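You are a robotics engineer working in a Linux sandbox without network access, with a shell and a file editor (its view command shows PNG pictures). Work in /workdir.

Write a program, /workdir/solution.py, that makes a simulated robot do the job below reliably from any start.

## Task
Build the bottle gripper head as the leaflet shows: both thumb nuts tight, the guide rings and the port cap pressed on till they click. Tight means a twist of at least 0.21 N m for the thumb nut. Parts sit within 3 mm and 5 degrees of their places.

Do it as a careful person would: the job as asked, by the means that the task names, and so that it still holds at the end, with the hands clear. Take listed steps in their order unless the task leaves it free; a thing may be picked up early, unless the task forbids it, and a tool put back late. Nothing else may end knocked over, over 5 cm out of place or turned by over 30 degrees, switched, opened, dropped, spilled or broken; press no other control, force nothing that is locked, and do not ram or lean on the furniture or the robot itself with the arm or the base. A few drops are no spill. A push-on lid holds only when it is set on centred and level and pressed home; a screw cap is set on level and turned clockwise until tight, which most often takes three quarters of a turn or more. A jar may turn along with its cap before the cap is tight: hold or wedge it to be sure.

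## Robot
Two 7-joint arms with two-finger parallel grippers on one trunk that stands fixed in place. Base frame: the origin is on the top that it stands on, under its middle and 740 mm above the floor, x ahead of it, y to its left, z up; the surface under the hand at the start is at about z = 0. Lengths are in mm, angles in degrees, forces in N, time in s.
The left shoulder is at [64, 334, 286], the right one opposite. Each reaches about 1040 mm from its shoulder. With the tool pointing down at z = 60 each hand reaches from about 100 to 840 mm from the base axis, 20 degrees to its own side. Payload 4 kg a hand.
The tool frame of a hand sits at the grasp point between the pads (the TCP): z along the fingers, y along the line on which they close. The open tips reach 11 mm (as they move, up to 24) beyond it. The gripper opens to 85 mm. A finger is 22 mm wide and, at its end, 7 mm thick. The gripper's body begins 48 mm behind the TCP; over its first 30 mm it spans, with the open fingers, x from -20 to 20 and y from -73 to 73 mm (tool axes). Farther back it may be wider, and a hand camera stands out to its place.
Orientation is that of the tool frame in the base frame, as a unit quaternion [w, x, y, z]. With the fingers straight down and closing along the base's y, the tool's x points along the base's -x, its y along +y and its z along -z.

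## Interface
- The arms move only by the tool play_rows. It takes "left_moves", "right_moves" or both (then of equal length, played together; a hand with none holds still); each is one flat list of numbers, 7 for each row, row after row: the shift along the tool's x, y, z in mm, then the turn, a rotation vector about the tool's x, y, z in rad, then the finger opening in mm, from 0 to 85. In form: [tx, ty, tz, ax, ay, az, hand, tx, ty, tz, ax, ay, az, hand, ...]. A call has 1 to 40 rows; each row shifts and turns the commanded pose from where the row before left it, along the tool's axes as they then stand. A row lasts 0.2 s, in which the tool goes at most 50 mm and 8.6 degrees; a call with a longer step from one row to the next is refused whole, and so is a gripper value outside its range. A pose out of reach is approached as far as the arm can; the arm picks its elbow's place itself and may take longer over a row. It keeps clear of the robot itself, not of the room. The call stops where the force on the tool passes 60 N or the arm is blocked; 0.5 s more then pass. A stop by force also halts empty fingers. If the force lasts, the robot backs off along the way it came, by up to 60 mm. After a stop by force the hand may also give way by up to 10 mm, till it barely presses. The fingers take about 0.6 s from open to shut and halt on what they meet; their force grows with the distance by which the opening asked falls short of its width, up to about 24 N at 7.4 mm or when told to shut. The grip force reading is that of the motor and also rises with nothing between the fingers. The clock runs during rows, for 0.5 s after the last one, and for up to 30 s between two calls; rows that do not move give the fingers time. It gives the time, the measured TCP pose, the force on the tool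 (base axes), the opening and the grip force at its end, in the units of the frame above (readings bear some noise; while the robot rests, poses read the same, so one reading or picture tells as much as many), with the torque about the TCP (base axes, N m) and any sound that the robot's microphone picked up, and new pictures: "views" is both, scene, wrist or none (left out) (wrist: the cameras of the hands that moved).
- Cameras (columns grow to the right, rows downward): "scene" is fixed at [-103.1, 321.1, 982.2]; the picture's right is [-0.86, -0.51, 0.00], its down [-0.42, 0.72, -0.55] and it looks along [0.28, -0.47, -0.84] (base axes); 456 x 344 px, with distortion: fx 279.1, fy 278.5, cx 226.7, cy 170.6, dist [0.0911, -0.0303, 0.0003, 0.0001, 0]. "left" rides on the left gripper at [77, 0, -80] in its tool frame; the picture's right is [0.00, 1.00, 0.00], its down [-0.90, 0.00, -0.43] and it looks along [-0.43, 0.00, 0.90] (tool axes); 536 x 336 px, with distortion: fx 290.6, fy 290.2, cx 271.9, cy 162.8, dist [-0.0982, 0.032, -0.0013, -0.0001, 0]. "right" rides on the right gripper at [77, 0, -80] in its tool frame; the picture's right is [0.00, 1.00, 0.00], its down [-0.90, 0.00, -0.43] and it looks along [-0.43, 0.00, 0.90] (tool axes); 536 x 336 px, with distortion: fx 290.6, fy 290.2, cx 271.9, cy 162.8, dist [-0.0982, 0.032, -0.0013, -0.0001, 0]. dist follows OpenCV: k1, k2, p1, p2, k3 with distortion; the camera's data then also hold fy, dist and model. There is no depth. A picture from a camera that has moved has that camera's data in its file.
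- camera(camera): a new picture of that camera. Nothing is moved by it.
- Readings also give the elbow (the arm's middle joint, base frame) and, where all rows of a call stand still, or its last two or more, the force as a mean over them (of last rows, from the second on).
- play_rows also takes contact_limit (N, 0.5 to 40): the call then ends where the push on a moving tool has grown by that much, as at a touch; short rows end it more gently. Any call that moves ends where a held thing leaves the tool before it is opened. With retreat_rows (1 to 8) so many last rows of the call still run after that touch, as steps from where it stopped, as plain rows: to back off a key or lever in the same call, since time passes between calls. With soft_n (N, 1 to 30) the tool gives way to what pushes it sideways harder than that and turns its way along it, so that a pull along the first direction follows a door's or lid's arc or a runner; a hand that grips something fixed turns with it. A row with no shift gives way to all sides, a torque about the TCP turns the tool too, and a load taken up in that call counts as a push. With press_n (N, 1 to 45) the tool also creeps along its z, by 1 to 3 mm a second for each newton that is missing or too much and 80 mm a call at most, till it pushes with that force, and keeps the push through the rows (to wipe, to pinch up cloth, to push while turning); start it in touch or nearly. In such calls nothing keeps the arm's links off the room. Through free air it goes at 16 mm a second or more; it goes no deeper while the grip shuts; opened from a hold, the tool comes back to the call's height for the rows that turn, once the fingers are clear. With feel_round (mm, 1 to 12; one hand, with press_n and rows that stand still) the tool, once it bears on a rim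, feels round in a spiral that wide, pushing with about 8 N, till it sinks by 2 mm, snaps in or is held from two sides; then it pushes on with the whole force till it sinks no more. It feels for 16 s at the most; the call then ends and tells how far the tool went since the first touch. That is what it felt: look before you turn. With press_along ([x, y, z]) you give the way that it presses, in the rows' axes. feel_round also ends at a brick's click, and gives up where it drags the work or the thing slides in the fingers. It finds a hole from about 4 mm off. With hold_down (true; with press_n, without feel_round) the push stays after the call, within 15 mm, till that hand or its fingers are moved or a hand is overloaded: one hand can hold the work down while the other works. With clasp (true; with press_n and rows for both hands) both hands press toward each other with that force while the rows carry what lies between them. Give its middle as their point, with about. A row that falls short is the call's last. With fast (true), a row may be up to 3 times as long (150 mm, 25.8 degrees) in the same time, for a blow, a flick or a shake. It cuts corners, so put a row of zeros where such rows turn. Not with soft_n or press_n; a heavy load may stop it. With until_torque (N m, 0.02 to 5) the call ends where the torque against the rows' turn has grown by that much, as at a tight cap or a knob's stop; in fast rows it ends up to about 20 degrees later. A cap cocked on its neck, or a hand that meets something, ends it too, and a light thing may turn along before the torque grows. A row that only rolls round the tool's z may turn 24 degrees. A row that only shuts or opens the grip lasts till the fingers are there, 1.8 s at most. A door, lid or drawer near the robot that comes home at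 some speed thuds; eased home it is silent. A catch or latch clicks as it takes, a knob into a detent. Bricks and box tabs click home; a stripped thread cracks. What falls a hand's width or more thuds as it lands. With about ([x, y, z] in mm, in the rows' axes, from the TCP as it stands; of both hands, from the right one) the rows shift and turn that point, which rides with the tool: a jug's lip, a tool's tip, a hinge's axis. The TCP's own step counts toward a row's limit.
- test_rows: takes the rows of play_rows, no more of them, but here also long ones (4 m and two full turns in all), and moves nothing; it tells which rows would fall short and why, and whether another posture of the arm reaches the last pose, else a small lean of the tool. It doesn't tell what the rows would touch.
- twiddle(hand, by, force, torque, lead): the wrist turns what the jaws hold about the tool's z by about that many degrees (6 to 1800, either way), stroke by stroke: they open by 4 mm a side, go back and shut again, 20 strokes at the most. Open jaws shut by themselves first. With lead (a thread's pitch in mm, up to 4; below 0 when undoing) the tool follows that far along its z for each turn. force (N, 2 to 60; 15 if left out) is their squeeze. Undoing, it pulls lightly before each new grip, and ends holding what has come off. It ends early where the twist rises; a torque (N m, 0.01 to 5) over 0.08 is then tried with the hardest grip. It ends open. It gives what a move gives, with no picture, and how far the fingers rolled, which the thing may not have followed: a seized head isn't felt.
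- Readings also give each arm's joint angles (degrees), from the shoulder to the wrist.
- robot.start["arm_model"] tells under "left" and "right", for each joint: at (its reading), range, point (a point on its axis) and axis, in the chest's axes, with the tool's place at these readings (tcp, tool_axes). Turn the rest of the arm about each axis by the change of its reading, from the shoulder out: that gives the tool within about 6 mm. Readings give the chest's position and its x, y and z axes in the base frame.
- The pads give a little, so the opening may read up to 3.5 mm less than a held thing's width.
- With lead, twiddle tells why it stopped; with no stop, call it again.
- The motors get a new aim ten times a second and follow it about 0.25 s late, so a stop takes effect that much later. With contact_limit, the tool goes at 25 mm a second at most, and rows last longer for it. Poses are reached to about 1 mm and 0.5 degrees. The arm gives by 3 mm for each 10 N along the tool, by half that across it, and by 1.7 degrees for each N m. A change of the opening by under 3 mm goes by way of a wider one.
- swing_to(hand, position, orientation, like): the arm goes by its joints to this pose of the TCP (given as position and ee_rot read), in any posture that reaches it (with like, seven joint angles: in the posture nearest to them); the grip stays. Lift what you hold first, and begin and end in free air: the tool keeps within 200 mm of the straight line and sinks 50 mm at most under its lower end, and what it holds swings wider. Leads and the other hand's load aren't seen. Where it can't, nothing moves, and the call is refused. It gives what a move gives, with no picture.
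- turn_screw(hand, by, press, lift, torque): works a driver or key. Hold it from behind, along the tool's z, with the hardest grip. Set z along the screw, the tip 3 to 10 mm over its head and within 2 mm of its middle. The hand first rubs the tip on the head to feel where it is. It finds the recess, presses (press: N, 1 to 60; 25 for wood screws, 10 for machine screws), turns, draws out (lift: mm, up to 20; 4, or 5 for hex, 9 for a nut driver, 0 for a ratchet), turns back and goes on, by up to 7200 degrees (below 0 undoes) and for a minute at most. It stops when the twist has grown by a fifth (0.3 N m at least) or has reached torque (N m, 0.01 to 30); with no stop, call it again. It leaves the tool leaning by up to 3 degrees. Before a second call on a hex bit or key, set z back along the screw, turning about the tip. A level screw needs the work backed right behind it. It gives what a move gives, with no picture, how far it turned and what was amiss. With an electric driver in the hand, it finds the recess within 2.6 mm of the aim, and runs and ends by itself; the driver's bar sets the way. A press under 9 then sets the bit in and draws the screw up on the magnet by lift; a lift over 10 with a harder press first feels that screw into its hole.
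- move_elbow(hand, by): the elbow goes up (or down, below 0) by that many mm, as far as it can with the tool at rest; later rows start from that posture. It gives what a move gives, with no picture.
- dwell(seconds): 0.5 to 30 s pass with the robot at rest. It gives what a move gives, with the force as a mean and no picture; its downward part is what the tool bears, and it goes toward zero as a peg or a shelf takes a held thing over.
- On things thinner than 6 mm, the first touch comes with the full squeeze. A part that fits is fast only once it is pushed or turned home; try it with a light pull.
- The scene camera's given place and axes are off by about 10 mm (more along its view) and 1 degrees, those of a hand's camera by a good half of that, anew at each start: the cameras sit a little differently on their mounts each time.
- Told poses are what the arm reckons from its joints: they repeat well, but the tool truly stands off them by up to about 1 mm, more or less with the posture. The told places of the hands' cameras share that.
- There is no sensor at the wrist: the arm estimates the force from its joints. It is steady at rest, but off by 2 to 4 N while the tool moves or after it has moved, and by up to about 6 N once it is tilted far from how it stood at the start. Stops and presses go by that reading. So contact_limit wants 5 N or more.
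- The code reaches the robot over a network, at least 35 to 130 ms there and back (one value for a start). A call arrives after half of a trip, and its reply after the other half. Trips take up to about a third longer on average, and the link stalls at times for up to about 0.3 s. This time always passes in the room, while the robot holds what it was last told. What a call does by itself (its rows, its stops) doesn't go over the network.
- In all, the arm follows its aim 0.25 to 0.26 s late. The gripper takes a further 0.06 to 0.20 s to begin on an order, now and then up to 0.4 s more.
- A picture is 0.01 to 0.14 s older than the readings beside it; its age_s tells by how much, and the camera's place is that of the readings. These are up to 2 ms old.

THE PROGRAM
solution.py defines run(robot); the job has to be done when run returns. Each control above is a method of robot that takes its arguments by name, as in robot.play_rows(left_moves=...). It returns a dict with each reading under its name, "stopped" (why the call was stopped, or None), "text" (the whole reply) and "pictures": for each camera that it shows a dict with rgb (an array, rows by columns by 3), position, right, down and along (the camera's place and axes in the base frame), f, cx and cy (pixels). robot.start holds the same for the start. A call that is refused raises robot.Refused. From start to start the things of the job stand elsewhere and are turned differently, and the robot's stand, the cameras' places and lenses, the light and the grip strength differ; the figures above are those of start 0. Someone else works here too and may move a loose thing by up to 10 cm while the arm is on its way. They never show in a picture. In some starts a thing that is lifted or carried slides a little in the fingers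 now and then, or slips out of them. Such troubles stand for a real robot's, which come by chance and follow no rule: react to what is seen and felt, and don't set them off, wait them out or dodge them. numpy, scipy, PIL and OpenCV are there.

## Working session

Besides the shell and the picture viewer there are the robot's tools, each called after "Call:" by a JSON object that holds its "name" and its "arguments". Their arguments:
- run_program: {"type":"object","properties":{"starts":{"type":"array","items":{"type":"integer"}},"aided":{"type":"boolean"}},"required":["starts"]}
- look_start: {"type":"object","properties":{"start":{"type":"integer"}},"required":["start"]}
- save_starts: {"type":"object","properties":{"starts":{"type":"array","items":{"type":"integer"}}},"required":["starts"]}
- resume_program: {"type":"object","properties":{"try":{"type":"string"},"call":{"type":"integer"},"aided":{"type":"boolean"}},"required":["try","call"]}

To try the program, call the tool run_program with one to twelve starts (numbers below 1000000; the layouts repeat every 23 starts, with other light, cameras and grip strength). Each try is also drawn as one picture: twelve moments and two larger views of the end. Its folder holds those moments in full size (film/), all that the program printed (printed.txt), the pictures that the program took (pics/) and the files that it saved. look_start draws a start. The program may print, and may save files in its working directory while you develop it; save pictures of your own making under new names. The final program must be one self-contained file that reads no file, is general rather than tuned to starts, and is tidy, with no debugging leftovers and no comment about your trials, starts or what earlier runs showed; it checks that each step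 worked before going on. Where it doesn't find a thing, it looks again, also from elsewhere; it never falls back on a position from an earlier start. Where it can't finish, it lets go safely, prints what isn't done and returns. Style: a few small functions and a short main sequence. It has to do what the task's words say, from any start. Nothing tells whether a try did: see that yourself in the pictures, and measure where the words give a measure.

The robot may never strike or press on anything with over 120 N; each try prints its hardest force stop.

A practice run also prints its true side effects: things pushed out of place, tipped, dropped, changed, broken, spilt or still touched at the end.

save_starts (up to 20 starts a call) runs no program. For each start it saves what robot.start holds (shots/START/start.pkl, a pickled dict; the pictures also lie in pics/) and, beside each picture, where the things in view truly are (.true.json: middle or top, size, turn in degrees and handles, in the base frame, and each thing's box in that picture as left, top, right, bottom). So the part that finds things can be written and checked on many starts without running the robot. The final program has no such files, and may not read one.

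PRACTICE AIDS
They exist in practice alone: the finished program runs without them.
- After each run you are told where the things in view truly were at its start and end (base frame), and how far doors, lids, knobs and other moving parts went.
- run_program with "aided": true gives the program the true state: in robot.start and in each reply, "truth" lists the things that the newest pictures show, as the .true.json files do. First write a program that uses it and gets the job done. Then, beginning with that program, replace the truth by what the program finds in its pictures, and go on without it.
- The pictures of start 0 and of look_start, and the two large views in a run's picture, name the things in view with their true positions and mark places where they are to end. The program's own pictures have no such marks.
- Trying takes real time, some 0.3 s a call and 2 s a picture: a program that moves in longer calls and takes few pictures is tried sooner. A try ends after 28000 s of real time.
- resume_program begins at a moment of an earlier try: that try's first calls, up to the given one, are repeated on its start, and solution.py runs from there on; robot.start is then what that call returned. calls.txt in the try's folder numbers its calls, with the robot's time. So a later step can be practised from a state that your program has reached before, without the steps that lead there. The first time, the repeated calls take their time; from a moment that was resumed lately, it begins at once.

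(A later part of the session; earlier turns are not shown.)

```bash
cd /workdir && cat dev/p2_vision.py dev/p3_find.py dev/p4_detect.py
```

```text
# ---------------------------------------------------------------- seeing

COLOURS = {  # on logarithms of red/green, blue/green and green, each relative to the table
    'red': lambda r, b, g: (r > 0.45) & (b > -0.3),
    'green': lambda r, b, g: (r < -0.3) & (b < 0.05) & (g > -1.2),
    'blue': lambda r, b, g: (r < -0.15) & (b > 0.33) & (g > -1.4),
    'amber': lambda r, b, g: (r > 0) & (b < -0.42),
    'white': lambda r, b, g: (np.abs(r + 0.06) < 0.13) & (b < 0.25) & (g + 3 * b > 0.3) & (g > -0.2),
    'black': lambda r, b, g: (g - 3 * np.clip(b, 0, 0.12) < -0.85) & (r < 0.3) & (np.abs(b) < 0.35) | (g + r < -1.4),
    'table': lambda r, b, g: (np.abs(r) < 0.07) & (np.abs(b + 0.03) < 0.085) & (g > -0.9),
}


class Camera:
    """What is learnt about one hand camera: its mount's error and the table's colour in it."""

    def __init__(self):
        self.shift, self.twist, self.tint = np.zeros(3), np.eye(3), np.full(3, 150.0)


class View:
    """One picture of a hand camera, with the hand's pose and opening."""

    def __init__(self, picture, camera, hand, width):
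        self.camera, self.rgb, self.hand, self.width = camera, picture['rgb'], hand, width
        self.smooth = cv2.GaussianBlur(self.rgb.astype(np.float32), (0, 0), 0.7)
        self.K = np.array([[picture['f'], 0, picture['cx']], [0, picture['fy'], picture['cy']], [0, 0, 1]])
        self.dist = np.array(picture['dist'], float)
        axes = np.array([picture['right'], picture['down'], picture['along']]).T
        self.told = np.array(picture['position'], float), Rotation.from_matrix(axes).as_matrix()
        self.masks = {}

    @property
    def eye(self):
        return self.told[0] + self.told[1] @ self.camera.shift

    @property
    def axes(self):
        return self.told[1] @ self.camera.twist

    def project(self, points):
        q = (points - self.eye) @ self.axes
        x, y = (np.clip(q[..., i] / np.maximum(q[..., 2], 1e-3), -1.5, 1.5) for i in (0, 1))
        k1, k2, p1, p2, _ = self.dist
        r = x * x + y * y
        gain = 1 + k1 * r + k2 * r * r
        bent = np.stack([x * gain + 2 * p1 * x * y + p2 * (r + 2 * x * x),
                         y * gain + 2 * p2 * x * y + p1 * (r + 2 * y * y)], -1)
        return bent * self.K.diagonal()[:2] + self.K[:2, 2]

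    def rays(self, pixels):
        flat = cv2.undistortPoints(np.array(pixels, float).reshape(-1, 1, 2), self.K, self.dist)[:, 0]
        return unit(np.c_[flat, np.ones(len(flat))] @ self.axes.T)

    def silhouette(self, hulls):
        """The pixels that these convex sets of points cover."""
        covered = np.zeros(self.rgb.shape[:2], np.uint8)
        for hull in hulls:
            ahead = hull[(hull - self.eye) @ self.axes[:, 2] > 1]
            if len(ahead) > 2:
                cv2.fillConvexPoly(covered, cv2.convexHull(np.round(self.project(ahead)).astype(np.int32)), 1)
        return covered

    def without(self, things):
        """This view, blind where these things show."""
        view, covered = copy.copy(self), self.silhouette([hull for thing in things for hull in thing.hulls()])
        view.masks = {'open': self.mask('open') & (grown(covered, 2) == 0)}
        return view

    def mask(self, name):
        """The pixels of a colour, or ('open') those that the fingers and the border leave free."""
        if name not in self.masks and name == 'open':
            covered = self.silhouette([self.hand.world(hull) for hull in finger_hulls(self.width)])
            self.masks[name] = np.pad(grown(covered, 1)[3:-3, 3:-3] == 0, 3)
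        elif name not in self.masks:
            r, g, b = np.log(self.smooth / self.camera.tint + 0.05).transpose(2, 0, 1)
            self.masks[name] = COLOURS[name](r - g, b - g, g) & self.mask('open')
        return self.masks[name]

    def read(self, name, points):
        """A mask's values where these points show."""
        mask, pixels = self.mask(name), self.project(points)
        u, v = (np.clip(pixels[..., i] + 0.5, 0, mask.shape[1 - i] - 1).astype(int) for i in (0, 1))
        return mask[v, u]


def grown(mask, pixels):
    return cv2.dilate(mask, np.ones((2 * pixels + 1, 2 * pixels + 1)))


def tip_reach(width):
    """How far the finger tips stand beyond the TCP at this opening."""
    return np.sqrt(57.15 ** 2 - (37.6 - (85 - width) / 2) ** 2) - 32.04


def finger_hulls(width):
    """Corner points (tool frame) of the convex pieces of the fingers that the hand's camera sees."""
    h, t = width / 2, tip_reach(width)
    pieces = [(11, [(h, t), (h + 7, t), (h + 14, t - 6), (h + 14, t - 38), (h, t - 38)]),
              (19, [(h + 2, t - 36), (h + 17, t - 34), (h + 35, t - 46), (h + 35, t - 60), (h - 6, t - 60)])]
    return [np.array([(x, side * y, z) for x in (-half, half) for y, z in outline])
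            for half, outline in pieces for side in (-1, 1)]


def edge_strips(thing, view, reach, masked):
    """Across each visible edge point: the edge contrast every half pixel, and its motion per twist."""
    points, along = thing.shape.edges(thing.local(view.eye))
    points, along = thing.world(points), along @ thing.R.T
    keep = (points[:, 2] > 0.05) & (view.read('open', points) | (not masked))
    points, along, pixels = points[keep], along[keep], view.project(points[keep])
    if len(points) < 4:
        return np.zeros((0, 4 * reach + 1)), np.zeros((0, 6))
    across = unit(view.project(points + 0.1 * along) - pixels)[:, ::-1] * [1, -1]
    slope = np.stack([np.sum((view.project(points + 0.1 * e) - pixels) * across, 1) / 0.1 for e in np.eye(3)], 1)
    grid = (pixels[:, None] + across[:, None] * np.arange(-reach - 0.5, reach + 0.6, 0.5)[:, None]).astype(np.float32)
    strip = cv2.remap(view.smooth, grid[..., 0], grid[..., 1], cv2.INTER_CUBIC, borderMode=cv2.BORDER_REPLICATE)
    contrast = np.linalg.norm(strip[:, 2:] - strip[:, :-2], axis=2) / np.sqrt(strip.mean((1, 2))[:, None] + 10)
    return contrast, np.c_[slope, np.radians(np.cross(points - thing.p, slope))]


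def fit(thing, views, spread, masked=True):
    """Fits a thing's edges to the pictures. `spread` is the doubt in its three shifts (mm) and three turns
    (degrees), in its own axes. Returns the fitted thing and the share of its edges that were found."""
    spread, total, share = np.array(spread, float), np.zeros(6), 0.0
    for search, window in ((1, 1.5), (0.4, 1.5), (0, 1.5), (0, 1.0), (0, 0.8)):
        reach = 16 if search else 4
        contrast, motion = map(np.vstack, zip(*[edge_strips(thing, view, reach, masked) for view in views]))
        if len(contrast) < 8:
            return thing, 0.0
        motion = motion @ np.kron(np.eye(2), thing.R) * spread
        left, mid, right = contrast[:, :-2], contrast[:, 1:-1], contrast[:, 2:]
        peaks = np.where((mid >= left) & (mid > right), np.clip((mid - 0.35) / 1.2, 0, 1), 0)
        offsets = np.arange(-reach + 0.5, reach, 0.5)
        step = np.zeros(6)
        if search:
            tries = np.vstack([step, search * RANDOM.uniform(-1.5, 1.5, (80 * np.count_nonzero(spread) ** 2, 6))])
            wide = cv2.GaussianBlur(cv2.dilate(peaks, np.ones((1, 3))), (9, 1), 1 + search)
            index = np.clip(2 * (tries @ motion.T + reach) - 0.5, 0, len(offsets) - 1).astype(int)
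            step = tries[wide[np.arange(len(wide)), index].sum(1).argmax()]
        best = (peaks * np.exp(-0.5 * ((offsets - (motion @ step)[:, None]) / window) ** 2)).argmax(1)
        a, b, c, strength = (m[np.arange(len(best)), best] for m in (left, mid, right, peaks))
        found = offsets[best] + 0.25 * (a - c) / np.minimum(a - 2 * b + c, -1e-6) * (strength > 0)
        for _ in range(5):
            weight = strength / (1 + ((found - motion @ step) / (0.5 * window)) ** 2) ** 2
            step = np.linalg.solve(motion.T * weight @ motion + np.eye(6), motion.T * weight @ found - total)
        total += step
        share = np.mean(np.minimum(2 * strength, 1) * (np.abs(found - motion @ step) < 0.9))
        step *= spread
        thing = thing.at(thing.world(step[:3]), thing.R @ Rotation.from_rotvec(step[3:], degrees=True).as_matrix())
    return thing, share


def match_features(views):
    """Pairs of views with the pixels that show the same details."""
    sift, pairs = cv2.SIFT_create(contrastThreshold=0.008, enable_precise_upscale=True), []
    found = [sift.detectAndCompute(cv2.cvtColor(v.rgb, cv2.COLOR_RGB2GRAY), v.mask('open').astype(np.uint8))
             for v in views]
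    for i, j in itertools.combinations(range(len(views)), 2):
        if min(len(found[i][0]), len(found[j][0])) > 5:
            good = [a for a, b in cv2.BFMatcher().knnMatch(found[i][1], found[j][1], 2) if a.distance < 0.75 * b.distance]
            if len(good) > 4:
                pairs.append((views[i], views[j], [found[i][0][m.queryIdx].pt for m in good],
                              [found[j][0][m.trainIdx].pt for m in good]))
    return pairs


def triangulate(pairs):
    """Where the matched rays meet, and by how many pixels they miss each other."""
    points, misses = [np.zeros((0, 3))], [np.zeros(0)]
    for one, two, pixels_one, pixels_two in pairs:
        a, b, base = one.rays(pixels_one), two.rays(pixels_two), two.eye - one.eye
        na, nb, normal = np.cross(b, base), np.cross(a, base), np.cross(a, b)
        misses.append(one.K[0, 0] * np.sum(a * na, 1) / np.sqrt(np.sum(na ** 2 + nb ** 2, 1)))
        points.append(one.eye - a * (np.sum(na * normal, 1) / (np.sum(normal ** 2, 1) + 1e-9))[:, None])
    return np.vstack(points), np.concatenate(misses)


def calibrate(views):
    """Corrects a camera's mount: its place from the finger pads, its turn from the details that views share."""
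    camera, mean = views[0].camera, copy.copy(views[0])
    mean.smooth = np.mean([view.smooth for view in views], 0)
    h, t = mean.width / 2, tip_reach(mean.width)
    lines = np.array([[(x, h + y, t - 36), (x, h + y, t - 7)] for x, y in ((11, 6.55), (11, 1.43), (-11, 0.05))]
                     + 3 * [[(x, h + 1.5, t - z), (x, h + 6, t - z)] for x, z in ((11, 37.45), (9.6, 1.65))])
    pads = Thing(Shape(lines=np.vstack([lines, lines * [1, -1, 1]])), mean.hand.p, mean.hand.R)
    pivot, pairs = (pads.world([5, 0, -10]) - mean.told[0]) @ mean.told[1], match_features(views)

    def misses(degrees):
        seen = camera.twist.T @ (pivot - camera.shift)
        camera.twist = Rotation.from_rotvec(degrees, degrees=True).as_matrix()
        camera.shift = pivot - camera.twist @ seen
        return np.r_[triangulate(pairs)[1], 0.3 * degrees]

    degrees, around = np.zeros(3), np.array(list(itertools.product((-8, 0, 8), repeat=2)))
    lengthwise = np.arange(-24, 25, 2)[:, None] * UP
    for starts, scale in ((np.c_[around, np.zeros(9)], 3), (lengthwise, 1), (lengthwise[10:15], 0.5)):
        fits = [fit(pads.at(pads.world(start), pads.R), [mean], [3, 3, 1, 0, 0, 0], False) for start in starts]
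        camera.shift = camera.shift - (max(fits, key=lambda f: f[1])[0].p - pads.p) @ mean.told[1]
        degrees = least_squares(misses, degrees, loss='arctan', f_scale=2 * scale).x
        misses(degrees)
    ground = np.mgrid[100:450:10, -350:350:10, 0:1].reshape(3, -1).T
    colours = []
    for view in views:
        u, v = view.project(ground[view.read('open', ground)]).astype(int).T
        colours.append(view.smooth[v, u])
        view.masks = {}
    camera.tint = np.median(np.vstack(colours), 0)
    points, off = triangulate(pairs)
    return points[np.abs(off) < 1]


# ---------------------------------------------------------------- finding things

CELL = 4.0


def footprints(views, colour, heights, grid):
    """For each ground cell: the share of the views that show this colour at all these heights above it."""
    points = grid + np.multiply.outer(heights, UP)[:, None, None]
    seen = sum(view.read('open', points).all(0) for view in views)
    hits = sum(view.read(colour, points).all(0) for view in views)
    return (hits / (seen + 0.3)).astype(np.float32)


def propose(views, pattern, yaws, count, middle=(400, 0), half=(620, 920)):
    """The best places for a pattern of (colour, heights, points, weights), as (position, rotation)."""
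    x, y = (np.arange(m - h, m + h, CELL) for m, h in zip(middle, half))
    grid = np.stack(np.meshgrid(x, y, [0.0], indexing='ij'), -1)[:, :, 0]
    layers = [(footprints(views, colour, heights, grid), points, weights) for colour, heights, points, weights in pattern]
    scores = np.zeros((len(yaws), len(x), len(y)), np.float32)
    for score, yaw in zip(scores, yaws):
        for layer, points, weights in layers:
            cells = np.round(np.array(points)[:, :2] @ turn('z', yaw)[:2, :2].T / CELL).astype(int)
            kernel = np.zeros(2 * np.abs(cells).max(0) + 1, np.float32)
            np.add.at(kernel, tuple((cells + np.abs(cells).max(0)).T), weights)
            score += cv2.filter2D(layer, -1, kernel, borderType=cv2.BORDER_CONSTANT)
    best = scores.max(0)
    peaks = np.argwhere((best >= grown(best, 4)) & (best > 0.12))
    peaks = sorted(map(tuple, peaks), key=lambda cell: -best[cell])[:count]
    return [(grid[i, j], turn('z', yaws[scores[:, i, j].argmax()])) for i, j in peaks]


def best_fit(fits):
    return max(fits, key=lambda result: result[1], default=(None, 0.0))


def find_manifold(views):
    feet = [(x + dx, y) for x in (-125, 125) for dx in (-8, 8) for y in (-48, -40, 40, 48)]
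    pattern = [('amber', [50, 62], NIPPLES, 0.25), ('amber', [42], [PORT], 0.25),
               ('blue', [4], feet, 0.04), ('blue', [45], [(x, 0) for x in range(-160, 161, 20)], -0.06)]
    return best_fit([fit(Thing(MANIFOLD, p, R @ turn('z', half_turn)), views, [3, 3, 0, 0, 0, 1.5])
                     for p, R in propose(views, pattern, np.arange(0, 360, 3), 4) for half_turn in (0, 180)])


def find_plate(views, **region):
    solid = [(x, y) for x in (-160, -130, -115, -50, -33, 33, 50, 115, 130, 160) for y in (-20, 0, 20)]
    empty = NIPPLES + [(-178, 0), (178, 0)] + [(x, y) for x in (-125, -41, 41, 125) for y in (-42, 42)]
    pattern = [('blue', [15], solid + empty, [1 / len(solid)] * len(solid) + [-0.6 / len(empty)] * len(empty))]
    rough = [fit(PLATE.at(p + 12 * UP, R @ turn('x', roll)), views, [3, 3, 3, 4, 2, 1.5])[0]
             for p, R in propose(views, pattern, np.arange(0, 180, 3), 2, **region) for roll in (-15, 0, 15)]
    return best_fit([fit(plate, views, [1.5, 1.5, 1.5, 3, 1, 0.5]) for plate in rough])


def likeness(part, view):
    """How well a view shows a round part: by its colour, within and around, and by its edges. Below zero if the
    view shows the table there."""
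    if not view.read('open', part.world([0, 0, part.kind.height / 2])):
        return 0.0
    covered = view.silhouette([part.world(circle(part.kind.radius, 19))] if part.kind is GUIDE else part.hulls())
    inside = (grown(1 - covered, 1) == 0) & view.mask('open')
    band = (grown(covered, 5) > grown(covered, 1)) & view.mask('open')
    if inside.sum() < 20 or not band.any():
        return 0.0
    colour, table = view.mask(part.kind.colour), view.mask('table')
    if (table & ~colour)[inside].mean() > 0.8:
        return -0.5
    fill = min(colour[inside].mean() / 0.65, 1) - 0.7 * colour[band].mean() - max(0.3 - table[band].mean(), 0)
    return fill * fit(part, [view], [1, 1, 0, 0, 0, 0])[1] if fill > 0.3 else 0.0


def find_parts(views, kind, count, **region):
    """Standing parts of a round kind, as (part, likeness)."""
    r, heights = kind.width / 2, np.array([0.9 if kind is GUIDE else 0.25, 0.9]) * kind.height
    points, found = np.vstack([circle(radius, heights[1]) for radius in (0.7 * r, 0.85 * r, r + 7)]), []
    pattern = [(kind.colour, heights, points, np.repeat([1, 1, -1.8], 24) / 48)]
    for p, _ in propose(views, pattern, [0], count, **region):
        showing = [view for view in views if view.read(kind.colour, p + points[:48]).mean() > 0.3]
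        if showing:
            part, _ = fit(kind.at(p), showing, [4, 4, 0, 0, 0, 0])
            marks = np.sort([0] + [likeness(part, view) for view in views])
            found.append((part, marks[-1] + 0.3 * marks[-2] + marks[marks < 0].sum()))
    return found


def find_leaflet(views, points):
    """The leaflet's stand, from points on its printed face, which leans back by 30 degrees."""
    points = points[(points[:, 2] > 25) & (points[:, 2] < 275) & (np.hypot(*points[:, :2].T) < 1000)]
    most, face = 12, None
    for R in turn('z', np.arange(360)) if len(points) > most else ():
        along, back, z = (points @ R).T
        back = back - z * np.tan(np.radians(30))
        near = np.abs(back - back[:, None]) < 6
        on = near[near.sum(1).argmax()]
        if on.sum() > most:
            most, face = on.sum(), Thing(LEAFLET_FACE, R @ [np.median(along[on]), np.median(back[on]), 0], R)
    if face is None:
        return None
    face, _ = best_fit([fit(face.at(face.world([x, 0, 0]), face.R), views, [6, 3, 0, 0, 0, 1.5])
                        for x in range(-160, 161, 16)])
    return Thing(LEAFLET, face.p, face.R)
```

```bash
cd /workdir && cat dev/p5_arm.py dev/p6_scene.py
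```

```text
# ---------------------------------------------------------------- the arms

UPPER_ARM, FOREARM, WRIST = 421.0, 314.0, 310.0
JOINT_LOW = np.array([-172, -122, -172, 14, -172, -114, -170])
JOINT_HIGH = np.array([172, 122, 172, 143.5, 172, 114, 170])


def facing(heading, pitch=0.0, roll=0.0):
    """Tool axes with the fingers down. The camera looks toward `heading`; the fingers lean that way by `pitch`."""
    return turn('ZYX', heading, -pitch, roll) * [-1, 1, -1]


def hand_spheres(width):
    """The hand at this opening, as spheres (x, y, z, radius) in the tool frame."""
    h, t = width / 2, tip_reach(width)
    half = [(x, h + 3.5, t - 3.5, 3.5) for x in (-7.5, 0, 7.5)]
    half += [(x, h + 7, t - z, 7.5) for x in (-5, 5) for z in (12, 23, 34)]
    half += [(x, y, z, 10.5) for x in (-9.5, 9.5)
             for y, z in ((h + 6, t - 47), (h + 23, t - 52), (58, -58 - width / 3), (10, -59))]
    half += [(0, 30, -80, 24), (58, 22, -152, 33)]
    middle = [(-40, 0, -103, 27), (50, 0, -100, 22), (80, 0, -100, 26), (0, 0, -112, 42)]
    middle += [(0, 0, -z, 48) for z in (150, 200, 255, 310)]
    return np.array(half + [(x, -y, z, r) for x, y, z, r in half] + middle)


class Arm:
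    """One arm. A `stance` is a tool pose around the shoulder: the wrist's azimuth and distance, the TCP's height,
    and the tool's heading (from that azimuth), pitch and roll. Moves between stances keep the joints in range."""

    def __init__(self, robot, side):
        self.robot, self.side, self.sign = robot, side, 1 if side == 'left' else -1
        self.shoulder = np.array([60.0, 330.0 * self.sign, 286.0])
        self.trunk = Thing(Shape([post(62, 0, 340, 60, 330 * self.sign), post(75, 0, 800, 60, -330 * self.sign)]), [0, 0, 0])
        self.camera, self.opening, self.width, self.held, self.clicked = Camera(), 85.0, 85.0, None, False
        self.read(robot.start)

    def read(self, reply):
        w, x, y, z = reply[self.side + '_ee_rot']
        self.hand = Thing(None, reply[self.side + '_position'], Rotation.from_quat([x, y, z, w]).as_matrix())
        before, self.width = self.width, reply[self.side + '_grip_width']
        self.clicked |= 'snap' in reply.get('text', '')
        if self.held and self.width < before - 8:
            lost, self.held = self.held, None
            raise Trouble(f'a {lost.kind.name} slipped out of the fingers')
        return reply

    def posture(self, p, R):
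        """For tool poses: the joint angles with the elbow up, and points along the arm."""
        wrist = p - WRIST * R[:, :, 2]
        x, y, z = (wrist - self.shoulder).T
        cosine = (x * x + y * y + z * z - UPPER_ARM ** 2 - FOREARM ** 2) / (2 * UPPER_ARM * FOREARM)
        bend = np.arccos(np.clip(cosine, -1, 1))
        lean = np.arctan2(np.hypot(x, y), z) - np.arctan2(FOREARM * np.sin(bend), UPPER_ARM + FOREARM * np.cos(bend))
        azimuth, lean, bend = np.degrees([np.arctan2(y, x), lean, bend])
        a, b, c = Rotation.from_matrix(turn('YZ', -lean - bend, -azimuth) @ R).as_euler('ZYZ', degrees=True).T
        flip = np.abs(a) > 90
        joints = np.c_[-azimuth, lean, 0 * lean, bend, wrap(a + 180 * flip), np.where(flip, -b, b), wrap(c + 180 * ~flip)]
        elbow = self.shoulder + UPPER_ARM * turn('ZY', azimuth, lean)[:, :, 2]
        links = [elbow + share * (end - elbow) for end in (wrist, self.shoulder) for share in (0.1, 0.4, 0.7)]
        return joints * [self.sign, 1, 1, 1, self.sign, 1, self.sign], np.stack(links, 1)

    def stance(self, p, R):
        x, y, _ = p - WRIST * R[:, 2] - self.shoulder
        heading, nose, roll = Rotation.from_matrix(R * [-1, 1, -1]).as_euler('ZYX', degrees=True)
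        azimuth = np.degrees(np.arctan2(y, x))
        return np.array([azimuth, np.hypot(x, y), p[2], (heading - azimuth) % 360, -nose, roll])

    def pose(self, stances):
        azimuth, reach, z, heading, pitch, roll = np.transpose(stances)
        R = facing(azimuth + heading, pitch, roll)
        p = self.shoulder + turn('z', azimuth)[..., 0] * reach[..., None] + WRIST * R[..., 2]
        p[..., 2] = z
        return p, R

    def mirrored(self, azimuth, reach, z, heading, pitch):
        """This arm's version of a stance of the left arm."""
        return np.array([azimuth * self.sign, reach, z, heading * self.sign % 360, pitch, 0.0])

    def course(self, stances):
        """The stances, one a row, that lead from the present pose through the given ones."""
        rows = [self.stance(self.hand.p, self.hand.R)]
        for stance in stances:
            p, R = self.pose(np.linspace(rows[-1], stance, 11))
            steps = max(np.linalg.norm(np.diff(p, axis=0), axis=1).max() / 44, angle_between(R[:-1], R[1:]).max() / 7.8)
            rows.extend(np.linspace(rows[-1], stance, int(np.ceil(10 * steps - 1e-3)) + 1)[1:])
        return np.array(rows)

    def play(self, places=(), axes=(), rest=0, **options):
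        """Moves the tool through these poses, one a row, and then rests for some rows."""
        rows, p, R = [], self.hand.p, self.hand.R
        for q, Q in zip(places, axes):
            rows.append([*(q - p) @ R, *Rotation.from_matrix(R.T @ Q).as_rotvec(), self.opening])
            p, R = q, Q
        rows += rest * [[0, 0, 0, 0, 0, 0, self.opening]]
        return self.read(self.robot.play_rows(**{self.side + '_moves': np.ravel(rows).tolist()}, **options))

    def line(self, p, R=None, step=40.0, **options):
        """Moves the tool straight to a pose. Returns how far from it the tool ended."""
        start, turning = self.hand, Rotation.from_matrix(self.hand.R.T @ (self.hand.R if R is None else R))
        count = np.clip(np.ceil(max(np.linalg.norm(p - start.p) / step, np.degrees(turning.magnitude()) / 8)), 1, 40)
        shares = np.arange(1, count + 1)[:, None] / count
        self.play(start.p + shares * (p - start.p), start.R @ Rotation.from_rotvec(shares * turning.as_rotvec()).as_matrix(),
                  **options)
        return np.linalg.norm(p - self.hand.p)

    def follow(self, stances):
        rows = self.course(stances)[1:]
        for first in range(0, len(rows), 40):
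            p, R = self.pose(rows[first:first + 40])
            self.play(p, R)
            if np.linalg.norm(p[-1] - self.hand.p) > 4 or angle_between(R[-1], self.hand.R) > 2:
                raise Trouble(f'the {self.side} arm fell short of its way')

    def swing(self, stance):
        p, R = self.pose(stance)
        x, y, z, w = Rotation.from_matrix(R).as_quat().tolist()
        like = self.posture(p[None], R[None])[0][0].tolist()
        self.read(self.robot.swing_to(hand=self.side, position=p.tolist(), orientation=[w, x, y, z], like=like))

    def set_fingers(self, opening):
        self.held, self.opening = None, float(opening)
        self.play(rest=3)

    def picture(self):
        return View(self.robot.camera(camera=self.side)['pictures'][self.side], self.camera, self.hand, self.width)


# ---------------------------------------------------------------- what is where, and what is safe

class Scene:
    """The manifold with what is fitted on it, the loose parts, the fixed things, and how high unknown things may
    stand on each patch of the table."""

    PATCHES = np.moveaxis(np.mgrid[-400:1100:10, -1100:1100:10, 0:1][..., 0], 0, -1).astype(float)

    def __init__(self):
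        self.head, self.loose, self.fixed = None, [], [Thing(CAMERA_MAST, [0, 0, 0])]
        self.clutter = np.full(self.PATCHES.shape[:2], 80.0)

    def carve(self, view):
        """Whatever lies in front of bare table is free."""
        for z in (0, 20, 40, 60):
            free = view.read('table', self.PATCHES + z * UP)
            self.clutter[free] = np.minimum(self.clutter[free], z)

    def clutter_at(self, points):
        cells = np.round((points[..., :2] - self.PATCHES[0, 0, :2]) / 10).astype(int)
        return self.clutter[tuple(np.clip(cells[..., i], 0, self.clutter.shape[i] - 1) for i in (0, 1))]

    def stock(self, kind):
        return [part for part in self.loose if part.kind is kind]

    def note(self, views, count, **region):
        """Brings the loose round parts up to date with these views. Returns those that they show."""
        views = [view.without(self.fixed + [self.head]) for view in views]
        found = sorted((hit for kind in ROUND_KINDS for hit in find_parts(views, kind, count, **region) if hit[1] > 0.55),
                       key=lambda hit: -hit[1])
        kept = [part for part in self.loose if part.kind is not PLATE and min(likeness(part, view) for view in views) >= 0]
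        shown, self.loose = [part for part, _ in found], self.stock(PLATE)
        for part in shown + kept:
            core = part.world([[0, 0, part.kind.height / 2]])
            if all(thing.distance(core) > 0.4 * part.kind.radius * (thing.kind is not PLATE) for thing in self.loose + [self.head]):
                self.loose.append(part)
                self.clutter[part.distance(self.PATCHES) < 8] = 0
        return [part for part in shown if part in self.loose]

    def risk(self, arm, p, R, opening, load=None, without=None, scale=4.0):
        """For tool poses: a measure of how near the arm and its load come to anything, and the joints to their
        ends. Infinite on contact."""
        hand = hand_spheres(opening)
        spheres = np.vstack([hand, np.pad(load.world(load.kind.skin), ((0, 0), (0, 1)))]) if load else hand
        centres, radii = p[:, None] + spheres[:, :3] @ np.swapaxes(R, 1, 2), spheres[:, 3]
        joints, links = arm.posture(p, R)
        near = [part for part in self.loose if part is not without
                and np.linalg.norm(p - part.p, axis=1).min() < part.kind.radius + 260]
        gaps = np.c_[np.min([thing.distance(centres) for thing in [self.head, arm.trunk, *self.fixed, *near]], 0) - radii,
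                     np.min([thing.distance(links) for thing in self.fixed], 0) - 50]
        lowest, slack = centres[..., 2] - radii, np.minimum(joints - JOINT_LOW, JOINT_HIGH - joints)
        risk = (np.exp(-np.maximum(gaps, 0) / scale).sum(1) + 2 * np.exp(-np.maximum(slack, 0) / 4).sum(1)
                + np.maximum(self.clutter_at(centres) - lowest, 0)[:, :len(hand)].sum(1) / 100 + (joints[:, 4] / 70) ** 2)
        return np.where((gaps.min(1) > 0.3) & (lowest.min(1) > 0.3) & (slack.min(1) > 0), risk, np.inf)

    def route(self, arm, p, R):
        """Stances that take the tool safely to a pose: up, around the shoulder, and down."""
        ends, least, best = np.array([arm.stance(arm.hand.p, arm.hand.R), arm.stance(p, R)]), np.inf, None
        for detour in (0, 1, 1, 2, 2):
            routes = []
            for lift, z, reach, upright in itertools.product((0, 185), (190, 250, 320, 400), (0, 240, 320, 430, 560), (0, 1)):
                raised, vias = ends.copy(), ends * [1, 1, 1, 1, 1 - upright, 1]
                raised[:, 2] = np.maximum(ends[:, 2], lift)
                vias[:, 1], vias[:, 2] = reach or ends[:, 1], np.maximum(ends[:, 2], z)
                routes.append([raised[0], *vias + detour * RANDOM.normal(0, [10, 20, 0, 25, 8, 0], (2, 6)), raised[1], ends[1]])
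            for stances in sorted(routes, key=lambda route: np.abs(np.diff([ends[0], *route], axis=0) / [6, 44, 44, 8, 8, 8]).max(1).sum()):
                rows = arm.course(stances)
                if len(rows) > least:
                    break
                fine = np.linspace(rows, np.vstack([rows[1:], ends[1]]), 4)[1:].reshape(-1, 6)
                cost = len(rows) + self.risk(arm, *arm.pose(fine), max(arm.opening, arm.width), arm.held, scale=7).sum()
                if cost < least:
                    least, best = cost, stances
            if best:
                return best
        raise Trouble(f'the {arm.side} arm has no free way')
```

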